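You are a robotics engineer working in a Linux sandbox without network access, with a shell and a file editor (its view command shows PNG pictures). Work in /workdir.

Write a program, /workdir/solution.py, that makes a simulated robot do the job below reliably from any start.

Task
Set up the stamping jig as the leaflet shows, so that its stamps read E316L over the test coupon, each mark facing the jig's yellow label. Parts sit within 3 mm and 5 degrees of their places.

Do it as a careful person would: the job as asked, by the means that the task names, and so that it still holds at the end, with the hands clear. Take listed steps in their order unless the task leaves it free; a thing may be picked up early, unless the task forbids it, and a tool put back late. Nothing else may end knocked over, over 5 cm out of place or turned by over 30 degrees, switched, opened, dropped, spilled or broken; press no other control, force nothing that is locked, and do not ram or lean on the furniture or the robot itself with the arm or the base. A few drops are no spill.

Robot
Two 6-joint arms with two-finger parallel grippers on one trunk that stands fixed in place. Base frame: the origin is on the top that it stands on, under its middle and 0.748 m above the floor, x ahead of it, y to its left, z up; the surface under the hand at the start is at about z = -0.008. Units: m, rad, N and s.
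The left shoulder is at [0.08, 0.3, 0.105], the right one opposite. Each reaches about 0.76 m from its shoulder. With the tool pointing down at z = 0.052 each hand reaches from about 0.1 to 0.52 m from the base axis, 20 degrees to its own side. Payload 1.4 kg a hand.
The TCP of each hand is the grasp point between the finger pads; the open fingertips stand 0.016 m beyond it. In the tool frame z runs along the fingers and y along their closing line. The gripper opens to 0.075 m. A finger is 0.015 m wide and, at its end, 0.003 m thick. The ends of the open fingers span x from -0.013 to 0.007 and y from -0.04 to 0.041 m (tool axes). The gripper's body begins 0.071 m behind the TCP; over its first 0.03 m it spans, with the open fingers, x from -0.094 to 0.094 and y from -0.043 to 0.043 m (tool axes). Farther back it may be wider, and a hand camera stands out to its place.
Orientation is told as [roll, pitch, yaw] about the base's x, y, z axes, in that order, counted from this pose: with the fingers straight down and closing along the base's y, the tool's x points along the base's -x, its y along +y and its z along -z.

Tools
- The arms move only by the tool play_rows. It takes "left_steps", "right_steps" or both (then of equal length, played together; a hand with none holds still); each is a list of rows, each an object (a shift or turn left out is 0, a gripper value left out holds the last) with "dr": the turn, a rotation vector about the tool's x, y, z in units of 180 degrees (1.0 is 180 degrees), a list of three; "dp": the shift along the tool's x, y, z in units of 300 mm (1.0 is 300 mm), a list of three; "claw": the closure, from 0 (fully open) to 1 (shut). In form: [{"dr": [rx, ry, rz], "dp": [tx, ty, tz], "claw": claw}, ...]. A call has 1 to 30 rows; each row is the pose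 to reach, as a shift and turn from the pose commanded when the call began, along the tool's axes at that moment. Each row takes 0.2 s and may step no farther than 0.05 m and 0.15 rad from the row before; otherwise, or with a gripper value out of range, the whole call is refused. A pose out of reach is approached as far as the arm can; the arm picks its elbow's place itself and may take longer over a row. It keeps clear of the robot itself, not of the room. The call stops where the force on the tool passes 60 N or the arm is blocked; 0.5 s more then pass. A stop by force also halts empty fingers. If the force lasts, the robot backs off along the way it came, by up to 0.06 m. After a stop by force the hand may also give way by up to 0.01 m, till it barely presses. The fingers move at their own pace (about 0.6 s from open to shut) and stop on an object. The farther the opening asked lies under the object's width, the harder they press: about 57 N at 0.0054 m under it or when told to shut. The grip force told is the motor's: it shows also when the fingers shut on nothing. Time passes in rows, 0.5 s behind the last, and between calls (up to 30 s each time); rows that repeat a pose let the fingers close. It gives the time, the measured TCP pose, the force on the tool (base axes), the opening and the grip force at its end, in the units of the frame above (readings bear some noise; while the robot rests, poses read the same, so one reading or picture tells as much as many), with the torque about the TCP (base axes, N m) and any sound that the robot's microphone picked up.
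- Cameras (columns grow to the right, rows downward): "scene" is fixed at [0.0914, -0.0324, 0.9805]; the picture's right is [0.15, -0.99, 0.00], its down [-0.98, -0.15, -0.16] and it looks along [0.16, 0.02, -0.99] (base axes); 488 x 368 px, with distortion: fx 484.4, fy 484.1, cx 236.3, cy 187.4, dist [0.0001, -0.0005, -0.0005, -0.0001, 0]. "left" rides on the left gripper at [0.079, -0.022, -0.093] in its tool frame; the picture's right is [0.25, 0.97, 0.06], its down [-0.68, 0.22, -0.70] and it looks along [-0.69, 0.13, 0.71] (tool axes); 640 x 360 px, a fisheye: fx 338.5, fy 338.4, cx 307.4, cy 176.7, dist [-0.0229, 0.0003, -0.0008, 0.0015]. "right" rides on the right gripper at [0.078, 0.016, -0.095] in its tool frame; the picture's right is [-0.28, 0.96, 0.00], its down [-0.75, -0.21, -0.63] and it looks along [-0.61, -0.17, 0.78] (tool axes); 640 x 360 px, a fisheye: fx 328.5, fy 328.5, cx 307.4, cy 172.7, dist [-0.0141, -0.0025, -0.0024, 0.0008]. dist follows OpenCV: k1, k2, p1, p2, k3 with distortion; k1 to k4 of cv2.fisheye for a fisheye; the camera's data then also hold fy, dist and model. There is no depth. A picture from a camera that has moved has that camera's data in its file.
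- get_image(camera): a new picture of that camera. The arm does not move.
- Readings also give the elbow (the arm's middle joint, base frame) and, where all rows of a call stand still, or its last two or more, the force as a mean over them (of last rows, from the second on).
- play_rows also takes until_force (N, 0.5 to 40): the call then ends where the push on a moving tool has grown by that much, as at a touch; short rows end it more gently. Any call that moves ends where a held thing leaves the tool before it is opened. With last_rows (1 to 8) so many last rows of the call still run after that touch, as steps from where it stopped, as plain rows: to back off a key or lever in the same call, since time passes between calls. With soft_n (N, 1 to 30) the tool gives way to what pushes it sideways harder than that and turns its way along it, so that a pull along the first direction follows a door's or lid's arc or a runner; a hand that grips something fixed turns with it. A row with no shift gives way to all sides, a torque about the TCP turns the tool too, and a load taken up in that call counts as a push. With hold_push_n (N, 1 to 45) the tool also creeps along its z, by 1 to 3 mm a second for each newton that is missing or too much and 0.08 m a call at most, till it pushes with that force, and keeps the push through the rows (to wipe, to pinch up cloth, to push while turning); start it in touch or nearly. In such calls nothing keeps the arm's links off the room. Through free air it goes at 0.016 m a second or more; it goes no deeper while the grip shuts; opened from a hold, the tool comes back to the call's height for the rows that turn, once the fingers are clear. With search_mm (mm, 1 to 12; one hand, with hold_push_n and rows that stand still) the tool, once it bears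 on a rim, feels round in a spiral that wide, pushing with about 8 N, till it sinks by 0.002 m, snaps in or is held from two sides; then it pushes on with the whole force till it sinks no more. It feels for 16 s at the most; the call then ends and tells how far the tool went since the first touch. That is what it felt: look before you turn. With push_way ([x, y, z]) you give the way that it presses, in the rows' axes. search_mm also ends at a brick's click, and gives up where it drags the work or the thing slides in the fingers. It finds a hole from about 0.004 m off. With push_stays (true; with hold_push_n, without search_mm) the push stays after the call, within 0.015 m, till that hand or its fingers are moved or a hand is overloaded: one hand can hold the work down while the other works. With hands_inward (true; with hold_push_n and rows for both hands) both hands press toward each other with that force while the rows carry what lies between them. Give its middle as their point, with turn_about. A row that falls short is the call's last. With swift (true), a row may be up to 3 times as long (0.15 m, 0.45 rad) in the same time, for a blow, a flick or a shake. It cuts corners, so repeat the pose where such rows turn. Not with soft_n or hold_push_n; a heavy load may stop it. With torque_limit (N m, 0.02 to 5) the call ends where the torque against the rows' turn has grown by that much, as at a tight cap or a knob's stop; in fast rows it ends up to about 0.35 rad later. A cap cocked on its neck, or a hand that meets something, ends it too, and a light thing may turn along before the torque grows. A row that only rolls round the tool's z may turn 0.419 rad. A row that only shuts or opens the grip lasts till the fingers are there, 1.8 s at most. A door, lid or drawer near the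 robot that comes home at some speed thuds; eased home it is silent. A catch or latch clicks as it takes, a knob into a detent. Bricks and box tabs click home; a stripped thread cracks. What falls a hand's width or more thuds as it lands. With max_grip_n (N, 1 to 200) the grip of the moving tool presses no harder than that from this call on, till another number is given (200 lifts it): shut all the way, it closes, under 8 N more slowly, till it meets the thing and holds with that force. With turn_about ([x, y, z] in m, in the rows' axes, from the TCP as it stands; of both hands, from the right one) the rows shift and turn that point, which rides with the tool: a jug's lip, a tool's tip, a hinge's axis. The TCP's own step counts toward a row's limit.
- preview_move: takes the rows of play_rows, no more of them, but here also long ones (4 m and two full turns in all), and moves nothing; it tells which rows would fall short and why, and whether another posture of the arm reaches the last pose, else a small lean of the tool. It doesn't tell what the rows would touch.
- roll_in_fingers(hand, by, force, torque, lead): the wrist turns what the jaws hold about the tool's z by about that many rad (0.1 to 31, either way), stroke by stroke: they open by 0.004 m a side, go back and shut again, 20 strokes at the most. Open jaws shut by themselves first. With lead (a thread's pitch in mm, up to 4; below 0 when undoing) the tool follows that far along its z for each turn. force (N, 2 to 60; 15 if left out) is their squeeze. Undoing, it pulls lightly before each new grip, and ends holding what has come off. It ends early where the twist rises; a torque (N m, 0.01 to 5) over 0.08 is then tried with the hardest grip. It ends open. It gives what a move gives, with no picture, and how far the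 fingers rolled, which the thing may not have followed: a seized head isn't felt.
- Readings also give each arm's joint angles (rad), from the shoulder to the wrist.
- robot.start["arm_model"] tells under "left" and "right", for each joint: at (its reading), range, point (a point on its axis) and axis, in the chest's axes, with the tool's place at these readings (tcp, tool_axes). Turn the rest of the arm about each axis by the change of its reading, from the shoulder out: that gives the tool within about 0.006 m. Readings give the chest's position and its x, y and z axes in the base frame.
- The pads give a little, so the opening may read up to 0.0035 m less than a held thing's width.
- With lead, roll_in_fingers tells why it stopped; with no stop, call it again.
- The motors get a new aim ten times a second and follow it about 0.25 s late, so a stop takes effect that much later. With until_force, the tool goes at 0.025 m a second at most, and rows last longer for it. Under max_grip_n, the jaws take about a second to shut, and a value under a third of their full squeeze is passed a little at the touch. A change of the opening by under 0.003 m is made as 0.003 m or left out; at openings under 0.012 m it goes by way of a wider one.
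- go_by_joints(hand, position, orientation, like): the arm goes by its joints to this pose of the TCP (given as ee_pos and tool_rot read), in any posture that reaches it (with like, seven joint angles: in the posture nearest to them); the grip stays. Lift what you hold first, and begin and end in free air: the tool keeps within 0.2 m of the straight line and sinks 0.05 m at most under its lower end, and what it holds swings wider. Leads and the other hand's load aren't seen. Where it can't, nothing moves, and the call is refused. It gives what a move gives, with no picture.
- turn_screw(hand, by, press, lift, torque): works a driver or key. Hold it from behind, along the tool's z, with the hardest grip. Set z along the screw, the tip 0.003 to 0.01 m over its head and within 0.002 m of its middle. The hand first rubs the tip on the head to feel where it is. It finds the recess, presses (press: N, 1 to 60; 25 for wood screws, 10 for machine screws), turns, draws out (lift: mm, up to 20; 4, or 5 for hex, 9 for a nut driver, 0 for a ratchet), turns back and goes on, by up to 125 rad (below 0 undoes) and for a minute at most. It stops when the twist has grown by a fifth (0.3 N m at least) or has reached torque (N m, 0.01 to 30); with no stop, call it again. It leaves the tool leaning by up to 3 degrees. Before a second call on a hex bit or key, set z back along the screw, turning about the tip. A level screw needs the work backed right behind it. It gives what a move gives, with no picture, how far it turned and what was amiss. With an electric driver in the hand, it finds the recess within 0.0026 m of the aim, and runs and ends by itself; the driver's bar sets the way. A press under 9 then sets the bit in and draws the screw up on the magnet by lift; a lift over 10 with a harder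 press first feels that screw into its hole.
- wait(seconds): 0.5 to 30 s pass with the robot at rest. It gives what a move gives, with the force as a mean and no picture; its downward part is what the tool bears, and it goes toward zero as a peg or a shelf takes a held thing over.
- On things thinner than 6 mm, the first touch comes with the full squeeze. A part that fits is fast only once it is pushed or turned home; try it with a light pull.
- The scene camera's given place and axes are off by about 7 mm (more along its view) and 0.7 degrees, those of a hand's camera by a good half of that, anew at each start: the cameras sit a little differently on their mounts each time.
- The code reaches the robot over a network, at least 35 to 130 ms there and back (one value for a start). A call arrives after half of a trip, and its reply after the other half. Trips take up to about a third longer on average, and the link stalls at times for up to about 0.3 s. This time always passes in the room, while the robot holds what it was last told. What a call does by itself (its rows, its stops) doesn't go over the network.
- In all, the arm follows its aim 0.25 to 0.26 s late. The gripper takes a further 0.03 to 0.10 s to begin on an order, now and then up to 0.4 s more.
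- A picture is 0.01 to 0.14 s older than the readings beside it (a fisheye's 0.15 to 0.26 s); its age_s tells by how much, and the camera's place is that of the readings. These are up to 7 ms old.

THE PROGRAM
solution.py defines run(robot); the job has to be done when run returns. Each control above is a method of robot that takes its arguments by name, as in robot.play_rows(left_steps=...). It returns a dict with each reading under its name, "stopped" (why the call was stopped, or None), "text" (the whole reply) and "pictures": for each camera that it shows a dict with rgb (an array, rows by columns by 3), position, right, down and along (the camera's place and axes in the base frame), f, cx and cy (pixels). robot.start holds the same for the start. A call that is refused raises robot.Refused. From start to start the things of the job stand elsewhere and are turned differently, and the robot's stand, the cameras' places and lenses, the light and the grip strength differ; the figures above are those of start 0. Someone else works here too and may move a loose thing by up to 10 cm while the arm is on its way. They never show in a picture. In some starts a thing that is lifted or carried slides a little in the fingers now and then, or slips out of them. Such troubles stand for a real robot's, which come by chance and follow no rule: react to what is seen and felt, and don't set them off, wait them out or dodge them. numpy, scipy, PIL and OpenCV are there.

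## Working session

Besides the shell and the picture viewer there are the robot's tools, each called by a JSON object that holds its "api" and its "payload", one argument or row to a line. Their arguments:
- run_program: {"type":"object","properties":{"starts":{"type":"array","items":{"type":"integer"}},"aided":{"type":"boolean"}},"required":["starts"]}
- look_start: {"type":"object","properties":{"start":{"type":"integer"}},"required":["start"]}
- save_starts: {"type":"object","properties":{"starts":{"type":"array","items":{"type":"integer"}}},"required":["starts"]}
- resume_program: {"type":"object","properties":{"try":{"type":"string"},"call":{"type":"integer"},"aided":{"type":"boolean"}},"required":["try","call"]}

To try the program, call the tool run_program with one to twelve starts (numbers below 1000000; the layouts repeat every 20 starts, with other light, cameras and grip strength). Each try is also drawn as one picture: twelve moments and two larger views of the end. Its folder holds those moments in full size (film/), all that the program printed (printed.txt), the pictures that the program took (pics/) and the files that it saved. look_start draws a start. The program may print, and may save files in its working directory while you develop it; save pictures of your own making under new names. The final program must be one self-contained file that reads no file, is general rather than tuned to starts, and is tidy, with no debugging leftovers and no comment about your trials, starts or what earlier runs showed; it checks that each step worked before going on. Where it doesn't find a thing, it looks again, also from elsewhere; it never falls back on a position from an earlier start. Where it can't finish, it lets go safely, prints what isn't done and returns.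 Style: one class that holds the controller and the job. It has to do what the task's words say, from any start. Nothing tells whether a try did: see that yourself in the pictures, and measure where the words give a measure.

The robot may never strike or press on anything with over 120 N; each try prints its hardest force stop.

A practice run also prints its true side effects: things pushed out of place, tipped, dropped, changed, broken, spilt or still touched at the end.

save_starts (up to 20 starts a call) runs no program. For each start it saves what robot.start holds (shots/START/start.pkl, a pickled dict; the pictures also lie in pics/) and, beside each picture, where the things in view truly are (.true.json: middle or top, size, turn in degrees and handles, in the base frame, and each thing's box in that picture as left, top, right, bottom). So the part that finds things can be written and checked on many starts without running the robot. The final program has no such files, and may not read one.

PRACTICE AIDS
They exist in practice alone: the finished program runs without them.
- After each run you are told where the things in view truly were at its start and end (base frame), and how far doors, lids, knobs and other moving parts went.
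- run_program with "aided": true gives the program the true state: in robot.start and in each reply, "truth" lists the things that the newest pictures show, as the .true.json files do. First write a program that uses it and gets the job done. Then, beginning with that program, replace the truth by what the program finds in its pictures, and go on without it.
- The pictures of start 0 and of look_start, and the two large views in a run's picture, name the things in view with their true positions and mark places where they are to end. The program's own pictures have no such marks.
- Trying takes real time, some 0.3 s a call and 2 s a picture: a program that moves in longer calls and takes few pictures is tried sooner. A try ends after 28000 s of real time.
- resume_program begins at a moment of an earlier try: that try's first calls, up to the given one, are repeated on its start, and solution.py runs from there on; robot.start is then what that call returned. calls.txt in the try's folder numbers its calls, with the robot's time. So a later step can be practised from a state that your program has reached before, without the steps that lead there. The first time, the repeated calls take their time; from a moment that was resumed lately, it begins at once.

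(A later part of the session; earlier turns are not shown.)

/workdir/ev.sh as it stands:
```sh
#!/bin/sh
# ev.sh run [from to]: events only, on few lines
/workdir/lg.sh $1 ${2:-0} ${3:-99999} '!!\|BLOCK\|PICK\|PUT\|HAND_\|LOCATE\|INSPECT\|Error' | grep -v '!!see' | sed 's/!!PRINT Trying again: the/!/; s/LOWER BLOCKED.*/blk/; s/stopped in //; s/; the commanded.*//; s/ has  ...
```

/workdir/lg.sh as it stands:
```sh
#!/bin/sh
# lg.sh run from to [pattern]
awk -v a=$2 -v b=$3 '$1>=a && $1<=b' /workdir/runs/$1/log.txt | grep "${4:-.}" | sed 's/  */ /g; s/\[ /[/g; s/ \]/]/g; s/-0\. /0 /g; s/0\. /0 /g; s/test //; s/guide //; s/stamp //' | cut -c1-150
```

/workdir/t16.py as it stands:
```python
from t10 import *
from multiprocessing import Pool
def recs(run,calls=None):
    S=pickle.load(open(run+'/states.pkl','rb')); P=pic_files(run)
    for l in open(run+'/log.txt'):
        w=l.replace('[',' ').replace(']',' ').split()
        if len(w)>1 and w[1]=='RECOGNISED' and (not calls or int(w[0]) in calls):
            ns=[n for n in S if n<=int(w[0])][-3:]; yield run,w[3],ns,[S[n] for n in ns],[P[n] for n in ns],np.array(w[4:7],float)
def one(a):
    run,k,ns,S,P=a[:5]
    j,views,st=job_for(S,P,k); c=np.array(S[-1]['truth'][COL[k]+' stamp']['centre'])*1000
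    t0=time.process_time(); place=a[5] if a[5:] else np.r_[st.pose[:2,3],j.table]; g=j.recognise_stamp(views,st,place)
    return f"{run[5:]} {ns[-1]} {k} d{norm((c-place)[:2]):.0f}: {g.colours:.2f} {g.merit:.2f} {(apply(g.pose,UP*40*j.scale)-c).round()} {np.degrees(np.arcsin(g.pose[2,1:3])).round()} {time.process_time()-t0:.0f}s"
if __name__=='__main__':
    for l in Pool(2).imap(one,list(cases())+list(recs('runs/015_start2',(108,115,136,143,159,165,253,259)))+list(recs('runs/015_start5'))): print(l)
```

{"api": "run_program", "payload": {
  "starts": [4,8,27,25,32,36],
  "aided": true
}}

```text
start 4: the program ran to its end; ended at 933 s after 493 calls; force stops 0; side effects: none; picture: runs/022_start4/film.png
truly, at the start (base frame, m): stamping jig base middle [0.295, -0.013, 0.024], turned 4.0 degrees; test coupon middle [0.258, 0.242, 0.019], turned 100.0 degrees; guide bar middle [0.328, 0.244, 0.024], turned -75.0 degrees; green stamp middle [0.304, -0.258, 0.035], turned 101.0 degrees; white stamp middle [0.37, -0.245, 0.035], turned -167.0 degrees; blue stamp middle [0.279, -0.131, 0.035], turned 101.0 degrees; yellow stamp middle [0.296, -0.216, 0.035], turned 101.0 degrees; red stamp middle [0.353, -0.161, 0.035], turned 101.0 degrees; pink stamp middle [0.361, -0.203, 0.035], turned -79.0 degrees; guide board middle [0.295, 0.247, 0.004], turned -82.0 degrees; stamp block middle [0.324, -0.188, 0.008], turned -79.0 degrees; purple stamp middle [0.287, -0.174, 0.035], turned -79.0 degrees; orange stamp middle [0.345, -0.118, 0.035], turned -79.0 degrees; turntable base middle [0.497, 0.478, 0.036], turned -44.0 degrees; leaflet middle [0.61, -0.033, 0.126], turned -82.0 degrees; blanket middle [0.286, 0.633, 0.015], its own corners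 [[0.205, 0.622, -0.004], [0.314, 0.57, -0.006], [0.381, 0.549, -0.006], [0.332, 0.727, -0.006]], 18% lying open
truly, at the end (base frame, m): stamping jig base middle [0.295, -0.013, 0.024], turned 4.0 degrees; test coupon middle [0.295, -0.013, 0.025], turned -176.0 degrees; guide bar middle [0.295, -0.013, 0.04], turned 4.0 degrees; green stamp middle [0.315, -0.012, 0.068], turned 4.0 degrees; white stamp middle [0.334, -0.01, 0.068], turned 4.0 degrees; blue stamp middle [0.276, -0.014, 0.068], turned 4.0 degrees; yellow stamp middle [0.295, -0.013, 0.068], turned 4.0 degrees; red stamp middle [0.257, -0.016, 0.068], turned 3.0 degrees; guide board middle [0.295, 0.247, 0.004], turned -82.0 degrees; purple stamp middle [0.287, -0.174, 0.035], turned -79.0 degrees; pink stamp middle [0.361, -0.203, 0.035], turned -79.0 degrees; stamp block middle [0.325, -0.188, 0.008], turned -79.0 degrees; blanket middle [0.286, 0.633, 0.015], its own corners [[0.205, 0.622, -0.004], [0.314, 0.57, -0.006], [0.381, 0.549, -0.006], [0.332, 0.727, -0.006]], 18% lying open; orange stamp middle [0.345, -0.118, 0.035], turned -79.0 degrees; turntable base middle [0.497, 0.478, 0.036], turned -44.0 degrees

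start 8: the program crashed; ended at 2927 s after 1200 calls; force stops 0; side effects: st blue was dropped, not set down; picture: runs/022_start8/film.png
truly, at the start (base frame, m): stamping jig base middle [0.342, -0.034, 0.021], turned 177.0 degrees; test coupon middle [0.302, 0.157, 0.016], turned 82.0 degrees; guide bar middle [0.389, 0.155, 0.021], turned -103.0 degrees; green stamp middle [0.24, -0.233, 0.031], turned 75.0 degrees; white stamp middle [0.229, -0.273, 0.031], turned 75.0 degrees; blue stamp middle [0.262, -0.152, 0.031], turned 75.0 degrees; yellow stamp middle [0.313, -0.209, 0.031], turned 75.0 degrees; red stamp middle [0.292, -0.29, 0.031], turned 75.0 degrees; pink stamp middle [0.302, -0.249, 0.031], turned -105.0 degrees; turntable base middle [0.505, 0.314, 0.036], turned -98.0 degrees; orange stamp middle [0.324, -0.169, 0.031], turned -105.0 degrees; stamp block middle [0.277, -0.221, 0.005], turned -105.0 degrees; guide board middle [0.34, 0.152, 0.001], turned -98.0 degrees; purple stamp middle [0.251, -0.193, 0.031], turned -105.0 degrees; leaflet middle [0.567, -0.15, 0.123], turned -105.0 degrees; blanket middle [0.445, 0.556, 0.012], its own corners [[0.364, 0.568, -0.006], [0.455, 0.488, -0.008], [0.514, 0.449, -0.008], [0.514, 0.634, -0.008]], 18% lying open
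truly, at the end (base frame, m): stamping jig base middle [0.342, -0.036, 0.021], turned 176.0 degrees; test coupon middle [0.341, -0.036, 0.021], turned 176.0 degrees; guide bar middle [0.342, -0.036, 0.036], turned -4.0 degrees; green stamp middle [0.24, -0.233, 0.031], turned 75.0 degrees; white stamp middle [0.229, -0.273, 0.031], turned 75.0 degrees; blue stamp middle [0.262, -0.152, 0.031], turned 75.0 degrees; yellow stamp middle [0.313, -0.209, 0.031], turned 75.0 degrees; red stamp middle [0.379, -0.039, 0.063], turned 176.0 degrees; pink stamp middle [0.302, -0.249, 0.031], turned -105.0 degrees; guide board middle [0.344, 0.16, 0.001], turned -100.0 degrees; stamp block middle [0.277, -0.221, 0.005], turned -105.0 degrees; purple stamp middle [0.251, -0.192, 0.031], turned -105.0 degrees; turntable base middle [0.505, 0.314, 0.036], turned -98.0 degrees; orange stamp middle [0.324, -0.169, 0.031], turned -105.0 degrees; blanket middle [0.445, 0.556, 0.012], its own corners [[0.364, 0.568, -0.006], [0.455, 0.488, -0.008], [0.514, 0.449, -0.008], [0.514, 0.634, -0.008]], 18% lying open; leaflet middle [0.567, -0.15, 0.123], turned -105.0 degrees
call cap

start 27: the program crashed; ended at 2891 s after 1200 calls; force stops 0; side effects: st green was dropped, not set down; picture: runs/022_start27/film.png
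truly, at the start (base frame, m): stamping jig base middle [0.285, 0.02, 0.027], turned 5.0 degrees; test coupon middle [0.248, 0.185, 0.02], turned -96.0 degrees; guide bar middle [0.328, 0.187, 0.026], turned 90.0 degrees; green stamp middle [0.222, -0.234, 0.037], turned 89.0 degrees; white stamp middle [0.225, -0.151, 0.037], turned 84.0 degrees; blue stamp middle [0.286, -0.278, 0.037], turned 89.0 degrees; yellow stamp middle [0.288, -0.194, 0.037], turned 89.0 degrees; red stamp middle [0.221, -0.276, 0.037], turned 89.0 degrees; pink stamp middle [0.287, -0.236, 0.037], turned -91.0 degrees; turntable base middle [0.396, 0.386, 0.041], turned -115.0 degrees; stamp block middle [0.255, -0.214, 0.01], turned -91.0 degrees; purple stamp middle [0.223, -0.192, 0.037], turned -91.0 degrees; orange stamp middle [0.29, -0.152, 0.037], turned -91.0 degrees; guide board middle [0.279, 0.204, 0.007], turned -94.0 degrees; leaflet middle [0.505, -0.062, 0.129], turned -100.0 degrees; blanket middle [0.298, 0.602, 0.018], its own corners [[0.216, 0.6, 0.0], [0.318, 0.536, -0.003], [0.382, 0.507, -0.003], [0.354, 0.689, -0.003]], 18% lying open
truly, at the end (base frame, m): stamping jig base middle [0.285, 0.02, 0.027], turned 5.0 degrees; test coupon middle [0.285, 0.02, 0.027], turned 5.0 degrees; guide bar middle [0.285, 0.02, 0.042], turned -175.0 degrees; green stamp middle [0.222, -0.234, 0.037], turned 89.0 degrees; white stamp middle [0.322, 0.023, 0.069], turned 6.0 degrees; blue stamp middle [0.286, -0.278, 0.037], turned 89.0 degrees; yellow stamp middle [0.288, -0.194, 0.037], turned 89.0 degrees; red stamp middle [0.221, -0.276, 0.037], turned 89.0 degrees; purple stamp middle [0.223, -0.192, 0.037], turned -91.0 degrees; pink stamp middle [0.287, -0.236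, 0.037], turned -91.0 degrees; stamp block middle [0.255, -0.214, 0.01], turned -91.0 degrees; orange stamp middle [0.29, -0.152, 0.037], turned -91.0 degrees; turntable base middle [0.396, 0.386, 0.041], turned -115.0 degrees; guide board middle [0.278, 0.205, 0.007], turned -94.0 degrees; blanket middle [0.298, 0.602, 0.018], its own corners [[0.216, 0.6, 0.0], [0.318, 0.536, -0.003], [0.382, 0.507, -0.003], [0.354, 0.689, -0.003]], 18% lying open; leaflet middle [0.505, -0.062, 0.129], turned -100.0 degrees
call cap

start 25: the program crashed; ended at 2585 s after 1200 calls; force stops 0; side effects: st white was dropped, not set down; picture: runs/022_start25/film.png
truly, at the start (base frame, m): stamping jig base middle [0.203, 0.07, 0.034], turned 9.0 degrees; test coupon middle [0.19, 0.282, 0.025], turned 106.0 degrees; guide bar middle [0.271, 0.279, 0.03], turned -92.0 degrees; green stamp middle [0.263, -0.09, 0.046], turned 99.0 degrees; white stamp middle [0.36, -0.22, 0.046], turned 99.0 degrees; blue stamp middle [0.344, -0.125, 0.046], turned 99.0 degrees; yellow stamp middle [0.278, -0.185, 0.046], turned 99.0 degrees; red stamp middle [0.286, -0.232, 0.046], turned 99.0 degrees; pink stamp middle [0.352, -0.173, 0.046], turned -81.0 degrees; stamp block middle [0.311, -0.155, 0.016], turned -81.0 degrees; turntable base middle [0.381, 0.457, 0.045], turned -100.0 degrees; guide board middle [0.231, 0.281, 0.009], turned -92.0 degrees; purple stamp middle [0.271, -0.138, 0.046], turned -81.0 degrees; orange stamp middle [0.336, -0.078, 0.046], turned -81.0 degrees; leaflet middle [0.557, 0.089, 0.132], turned -85.0 degrees; blanket middle [0.2, 0.663, 0.021], its own corners [[0.119, 0.646, 0.003], [0.233, 0.602, 0.0], [0.301, 0.587, 0.001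], [0.238, 0.76, 0.0]], 18% lying open
truly, at the end (base frame, m): stamping jig base middle [0.203, 0.069, 0.034], turned 9.0 degrees; test coupon middle [0.203, 0.069, 0.035], turned -170.0 degrees; guide bar middle [0.203, 0.069, 0.052], turned 9.0 degrees; green stamp middle [0.263, -0.09, 0.046], turned 99.0 degrees; white stamp middle [0.359, -0.22, 0.046], turned 99.0 degrees; blue stamp middle [0.344, -0.125, 0.046], turned 99.0 degrees; yellow stamp middle [0.278, -0.185, 0.046], turned 99.0 degrees; red stamp middle [0.161, 0.062, 0.083], turned 10.0 degrees; guide board middle [0.229, 0.313, 0.009], turned -89.0 degrees; turntable base middle [0.381, 0.457, 0.045], turned -100.0 degrees; pink stamp middle [0.352, -0.173, 0.046], turned -81.0 degrees; purple stamp middle [0.271, -0.138, 0.046], turned -81.0 degrees; stamp block middle [0.311, -0.155, 0.016], turned -81.0 degrees; blanket middle [0.2, 0.663, 0.021], its own corners [[0.119, 0.646, 0.003], [0.233, 0.602, 0.0], [0.301, 0.587, 0.001], [0.238, 0.76, 0.0]], 18% lying open; orange stamp middle [0.336, -0.078, 0.046], turned -81.0 degrees
call cap

start 32: the program crashed; ended at 2980 s after 1200 calls; force stops 0; side effects: st white was dropped, not set down; st guide was dropped, not set down; picture: runs/022_start32/film.png
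truly, at the start (base frame, m): stamping jig base middle [0.315, 0.067, 0.026], turned -70.0 degrees; test coupon middle [0.228, 0.271, 0.019], turned 99.0 degrees; guide bar middle [0.313, 0.266, 0.024], turned 75.0 degrees; green stamp middle [0.409, -0.183, 0.038], turned 111.0 degrees; white stamp middle [0.326, -0.166, 0.038], turned 111.0 degrees; blue stamp middle [0.294, -0.08, 0.038], turned 111.0 degrees; yellow stamp middle [0.376, -0.098, 0.038], turned 111.0 degrees; red stamp middle [0.342, -0.209, 0.038], turned 111.0 degrees; pink stamp middle [0.393, -0.14, 0.038], turned -69.0 degrees; guide board middle [0.269, 0.278, 0.003], turned -81.0 degrees; stamp block middle [0.351, -0.132, 0.008], turned -69.0 degrees; purple stamp middle [0.31, -0.123, 0.038], turned -69.0 degrees; leaflet middle [0.579, 0.149, 0.126], turned -76.0 degrees; orange stamp middle [0.36, -0.055, 0.038], turned -69.0 degrees; turntable base middle [0.443, 0.538, 0.04], turned -113.0 degrees; blanket middle [0.21, 0.658, 0.015], its own corners [[0.131, 0.637, -0.004], [0.246, 0.598, -0.006], [0.315, 0.586, -0.006], [0.244, 0.756, -0.006]], 18% lying open
truly, at the end (base frame, m): stamping jig base middle [0.315, 0.067, 0.026], turned -70.0 degrees; test coupon middle [0.316, 0.067, 0.027], turned 110.0 degrees; guide bar middle [0.315, 0.067, 0.043], turned 110.0 degrees; green stamp middle [0.409, -0.183, 0.038], turned 111.0 degrees; white stamp middle [0.329, 0.029, 0.072], turned -70.0 degrees; blue stamp middle [0.294, -0.08, 0.038], turned 111.0 degrees; yellow stamp middle [0.376, -0.098, 0.038], turned 111.0 degrees; red stamp middle [0.342, -0.208, 0.038], turned 111.0 degrees; guide board middle [0.269, 0.278, 0.003], turned -81.0 degrees; turntable base middle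 [0.443, 0.538, 0.04], turned -113.0 degrees; blanket middle [0.21, 0.658, 0.015], its own corners [[0.131, 0.637, -0.004], [0.246, 0.598, -0.006], [0.315, 0.586, -0.006], [0.244, 0.756, -0.006]], 18% lying open; purple stamp middle [0.31, -0.123, 0.038], turned -69.0 degrees; stamp block middle [0.351, -0.132, 0.008], turned -69.0 degrees; pink stamp middle [0.393, -0.14, 0.038], turned -69.0 degrees; orange stamp middle [0.36, -0.055, 0.038], turned -69.0 degrees; leaflet middle [0.579, 0.149, 0.126], turned -76.0 degrees
call cap

start 36: the program ran to its end; ended at 1163 s after 591 calls; force stops 0; side effects: none; picture: runs/022_start36/film.png
truly, at the start (base frame, m): stamping jig base middle [0.288, 0.133, 0.032], turned -166.0 degrees; test coupon middle [0.215, 0.309, 0.022], turned 106.0 degrees; guide bar middle [0.266, 0.337, 0.027], turned 107.0 degrees; green stamp middle [0.303, -0.062, 0.044], turned 107.0 degrees; white stamp middle [0.317, -0.107, 0.044], turned 107.0 degrees; blue stamp middle [0.275, 0.028, 0.044], turned 107.0 degrees; yellow stamp middle [0.359, 0.005, 0.044], turned 107.0 degrees; red stamp middle [0.387, -0.085, 0.044], turned 107.0 degrees; leaflet middle [0.554, 0.172, 0.13], turned -69.0 degrees; orange stamp middle [0.345, 0.05, 0.044], turned -73.0 degrees; guide board middle [0.24, 0.329, 0.007], turned -69.0 degrees; pink stamp middle [0.373, -0.04, 0.044], turned -73.0 degrees; purple stamp middle [0.289, -0.017, 0.044], turned -73.0 degrees; stamp block middle [0.331, -0.028, 0.013], turned -73.0 degrees; turntable base middle [0.31, 0.617, 0.041], turned -64.0 degrees
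truly, at the end (base frame, m): stamping jig base middle [0.288, 0.133, 0.032], turned -166.0 degrees; test coupon middle [0.287, 0.134, 0.032], turned -166.0 degrees; guide bar middle [0.287, 0.133, 0.049], turned -166.0 degrees; green stamp middle [0.267, 0.128, 0.079], turned -166.0 degrees; white stamp middle [0.247, 0.123, 0.079], turned -166.0 degrees; blue stamp middle [0.308, 0.138, 0.079], turned -167.0 degrees; yellow stamp middle [0.288, 0.133, 0.079], turned -166.0 degrees; red stamp middle [0.328, 0.143, 0.079], turned -166.0 degrees; guide board middle [0.24, 0.327, 0.007], turned -69.0 degrees; turntable base middle [0.31, 0.617, 0.041], turned -64.0 degrees; orange stamp middle [0.345, 0.05, 0.044], turned -73.0 degrees; leaflet middle [0.554, 0.172, 0.13], turned -69.0 degrees; purple stamp middle [0.289, -0.017, 0.044], turned -73.0 degrees; pink stamp middle [0.373, -0.04, 0.044], turned -73.0 degrees; blanket middle [0.122, 0.755, 0.019], its own corners [[0.044, 0.728, 0.001], [0.161, 0.697, -0.002], [0.231, 0.689, -0.001], [0.15, 0.855, -0.002]], 18% lying open; stamp block middle [0.331, -0.028, 0.013], turned -73.0 degrees
```

```bash
cd /workdir; for s in 8 27 25 32; do echo "== $s"; ./ev.sh 022_start$s 70 620 1150; done; for s in 4 36; do echo "== $s"; ./ev.sh 022_start$s 70 999 1000; done
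```

```text
== 8
 74 LOCATE block| 92 LOCATE bar| 101 LOCATE coupon| 108 PICK coupon| 122 PUT coupon pocket| 123 !!FORCED SLIP coupon 7| 124 STOP left the tool| 124 ! coupon.| 124 LOCATE coupon| 134 PICK coupon| 148 PUT coupon pocket| 167 PICK bar| 182 PUT bar pins| 184 !!FORCED SLIP bar 8| 185 STOP left the tool| 185 ! bar.| 185 LOCATE bar| 200 PICK bar| 235 PUT bar pins| 262 PICK E| 276 PUT E hole 0| 277 !!FORCED SLIP E 8| 278 STOP left the tool| 278 ! E.| 278 LOCATE E| 290 INSPECT| 300 PICK E| 316 PUT E hole 0| 338 PICK 3| 354 PUT 3 hole 1| 355 !!FORCED SLIP 3 8| 356 STOP left the tool| 356 ! 3.| 356 LOCATE 3| 490 ! 3 was not found.| 490 LOCATE jig| 498 LOCATE block| 504 LOCATE 3|

== 27
 71 PICK coupon| 85 PUT coupon pocket| 86 !!FORCED SLIP coupon 16| 87 STOP left the tool| 87 !!SOUND heard: thud| 87 ! coupon.| 87 LOCATE coupon| 97 PICK coupon| 111 PUT coupon pocket| 128 PICK bar| 147 PUT bar pins| 149 !!FORCED SLIP bar 10| 150 STOP left the tool| 150 ! bar.| 150 LOCATE bar| 165 PICK bar| 181 !!PRINT Trying again: something is in the way of the right hand.| 185 PICK bar| 202 !!PRINT Trying again: something is in the way of the left hand.| 205 PICK bar| 222 !!PRINT Trying again: something is in the way of the right hand.| 223 PICK bar| 241 !!PRINT Trying again: something is in the way of the right hand.| 245 PICK bar| 281 PUT bar pins| 294 blk| 302 PICK L| 319 PUT L hole 4| 320 !!FORCED SLIP L 11| 321 STOP left the tool| 321 ! L.| 321 LOCATE L| 333 INSPECT| 343 PICK L| 360 PUT L hole 4| 385 PICK 6| 403 PUT 6 hole 3| 404 !!FORCED SLIP 6 7| 405 STOP left the tool| 405 ! 6.| 405 LOCATE 6| 541 ! 6 was not found.| 541 LOCATE jig| 548 LOCATE block| 556 LOCATE 6|

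== 25
 73 PICK coupon| 78 STOP as far as the arm can: row 18 (row 18: the arm would meet the robot's body; short by 0.002 m and 0.08| 78 ! left arm was stopped.| 79 STOP as far as the arm can: row 1 (row 1: the arm would meet the robot's body; short by 0.003 m and 0.017 | 82 PICK coupon| 91 STOP as far as the arm can: row 4 (row 4: the arm would meet the robot's body; short by 0.006 m and 0.0 ra| 91 ! left arm was stopped.| 92 STOP as far as the arm can: row 1 (row 1: the arm would meet the robot's body; short by 0.003 m and 0.017 | 95 PICK coupon| 113 PUT coupon pocket| 114 !!FORCED SLIP coupon 12| 115 STOP left the tool| 115 ! coupon.| 115 LOCATE coupon| 129 PICK coupon| 144 PUT coupon pocket| 174 PICK bar| 191 PUT bar pins| 193 !!FORCED SLIP bar 17| 194 STOP left the tool| 194 !!SOUND heard: thud| 194 ! bar.| 194 LOCATE bar| 207 PICK bar| 243 PUT bar pins| 250 ! jig is not where it was.| 250 LOCATE jig| 258 PUT bar pins| 285 PICK E| 300 PUT E hole 0| 322 PICK L| 338 PUT L hole 4| 339 !!FORCED SLIP L 9| 340 STOP left the tool| 340 ! L.| 340 LOCATE L| 445 PICK L| 458 ! L was missed.| 458 LOCATE L| 472 PICK L| 487 !!PRINT Trying again: so

== 32
 73 PICK coupon| 89 PUT coupon pocket| 90 !!FORCED SLIP coupon 5| 91 STOP left the tool| 91 ! coupon.| 91 LOCATE coupon| 101 PICK coupon| 116 PUT coupon pocket| 141 PICK bar| 157 PUT bar pins| 159 !!FORCED SLIP bar 8| 160 STOP left the tool| 160 ! bar.| 160 LOCATE bar| 170 PICK bar| 185 PUT bar pins| 225 PICK L| 240 PUT L hole 4| 241 !!FORCED SLIP L 19| 242 STOP left the tool| 242 !!SOUND heard: thud| 242 ! L.| 242 LOCATE L| 265 PICK L| 279 HAND_OVER| 298 PUT L hole 3| 317 INSPECT| 327 PICK L| 341 PUT L hole 4| 366 PICK E| 383 PUT E hole 0| 384 !!FORCED SLIP E 7| 385 STOP left the tool| 385 ! E.| 385 LOCATE E| 520 ! E was not found.|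 520 LOCATE jig| 527 LOCATE block| 535 LOCATE E|

== 4
 72 PICK coupon| 88 PUT coupon pocket| 89 !!FORCED SLIP coupon 9| 90 STOP left the tool| 90 ! coupon.| 90 LOCATE coupon| 100 PICK coupon| 116 PUT coupon pocket| 131 blk| 147 PICK bar| 164 PUT bar pins| 165 !!FORCED SLIP bar 9| 166 STOP left the tool| 166 !!SOUND heard: thud| 166 ! bar.| 166 LOCATE bar| 176 PICK bar| 192 PUT bar pins| 230 PICK 6| 244 PUT 6 hole 3| 274 PICK L| 289 PUT L hole 4| 305 PICK 1| 320 PUT 1 hole 2| 342 PICK 3| 356 PUT 3 hole 1| 357 !!FORCED SLIP 3 4| 358 STOP left the tool| 358 ! 3.| 358 LOCATE 3| 370 INSPECT| 380 PICK 3| 394 PUT 3 hole 1| 411 PICK E| 426 PUT E slot 7| 427 !!FORCED SLIP E 7| 428 STOP left the tool| 428 ! E.| 428 LOCATE E| 440 INSPECT| 450 PICK E| 463 PUT E hole 0| 482 INSPECT|

== 36
 73 PICK coupon| 89 PUT coupon pocket| 90 !!FORCED SLIP coupon 10| 91 STOP left the tool| 91 ! coupon.| 91 LOCATE coupon| 102 PICK coupon| 117 PUT coupon pocket| 135 PICK bar| 151 PUT bar pins| 152 !!FORCED SLIP bar 16| 153 STOP left the tool| 153 !!SOUND heard: thud| 153 ! bar.| 153 LOCATE bar| 163 PICK bar| 179 PUT bar pins| 205 PICK E| 227 PUT E hole 0| 246 PICK 6| 262 PUT 6 hole 3| 281 PICK 1| 296 PUT 1 hole 2| 297 !!FORCED SLIP 1 8| 298 STOP left the tool| 298 ! 1.| 298 LOCATE 1| 310 INSPECT| 320 PICK 1| 336 PUT 1 hole 2| 354 PICK 3| 369 PUT 3 hole 1| 388 PICK L| 403 PUT L slot 7| 404 !!FORCED SLIP L 11| 405 STOP left the tool| 405 ! L.| 405 LOCATE L| 429 PICK L| 442 HAND_OVER| 462 PUT L slot 7| 494 INSPECT| 504 PICK L| 518 PUT L hole 4| 580 INSPECT|
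```

```bash
cd /workdir; ls; wc -l src/*; cat build.sh; cat lg.sh; cat t22.py
```

```text
build.sh
bundle.py
devwrap.py
ed.py
errfit.py
ev.sh
explib.py
feas.py
fing.py
fing2.py
fitall.py
kin.py
kinpart.py
lg.sh
lib.py
models0.py
mon.py
mont.py
ok.py
ov.py
pics
pv.py
runs
shots
showfit.py
solution.py
src
start0
t1.py
t10.py
t11.py
t12.py
t13.py
t14.py
t15.py
t16.py
t17.py
t18.py
t19.py
t2.py
t20.py
t21.py
t22.py
t23.py
t24.py
t3.py
t4.py
t5.py
t6.py
t7.py
t8.py
t9.py
tab.py
tfind.py
tmc.py
tmc2.py
tmount.py
tmp
tplan.py
tq.py
tr.py
tslide.py
tw.py
vis.py
x_drop.py
x_piv.py
x_slip.py
  119 src/a_geom.py
  177 src/b_shapes.py
  168 src/c_fit.py
  125 src/d_find.py
  117 src/e_marks.py
  126 src/f_arm.py
 1176 src/g_job.py
 2008 total
#!/bin/sh
# build.sh [final | extra.py]
cd /workdir; cat src/*.py > solution.py; [ "$1" = final ] || cat devwrap.py $1 >> solution.py; python3 -c "import solution"
#!/bin/sh
# lg.sh run from to [pattern]
awk -v a=$2 -v b=$3 '$1>=a && $1<=b' /workdir/runs/$1/log.txt | grep "${4:-.}" | sed 's/  */ /g; s/\[ /[/g; s/ \]/]/g; s/-0\. /0 /g; s/0\. /0 /g; s/test //; s/guide //; s/stamp //' | cut -c1-150
"""candidates of one recognition"""
from t16 import *
for a in recs('runs/'+sys.argv[1],tuple(map(int,sys.argv[2:]))):
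    run,k,ns,S,P,place=a
    j,views,st=job_for(S,P,k); c=np.array(S[-1]['truth'][COL[k]+' stamp']['centre'])*1000
    ff=j.fit_fallen; f0=j.fit; sc=[]
    def fit(*a,**k): r=f0(*a,**{**k,'least':-9}); sc.append(r and round(float(r.score),2)); return r if r and r.score>k.get('least',TRACKED) else None
    j.fit=fit
    def rec(v,s,p,d):
        sc.clear(); f=ff(v,s,p,d)
        if norm(j.middle_of(st,p)-c)<40: print('  ',j.middle_of(st,p)-c,p[:3,2],'->',j.middle_of(st,f.pose)-c,f.pose[:3,2],sc,round(j.clearance(st,f.pose),1))
        return f
    j.fit_fallen=rec; print(ns,c,j.table); g=j.recognise_stamp(views,st,place)
    for v in views:
        try: f=f0(v,j.family(j.jig),j.jig.pose,spread((5,5,3),(.5,.5,2)),reach=20); print('  jig',round(f.score,2),untwist(inv(j.jig.pose)@f.pose)/np.repeat([1,DEG],3))
        except Exception as e: print('  no jig')
```

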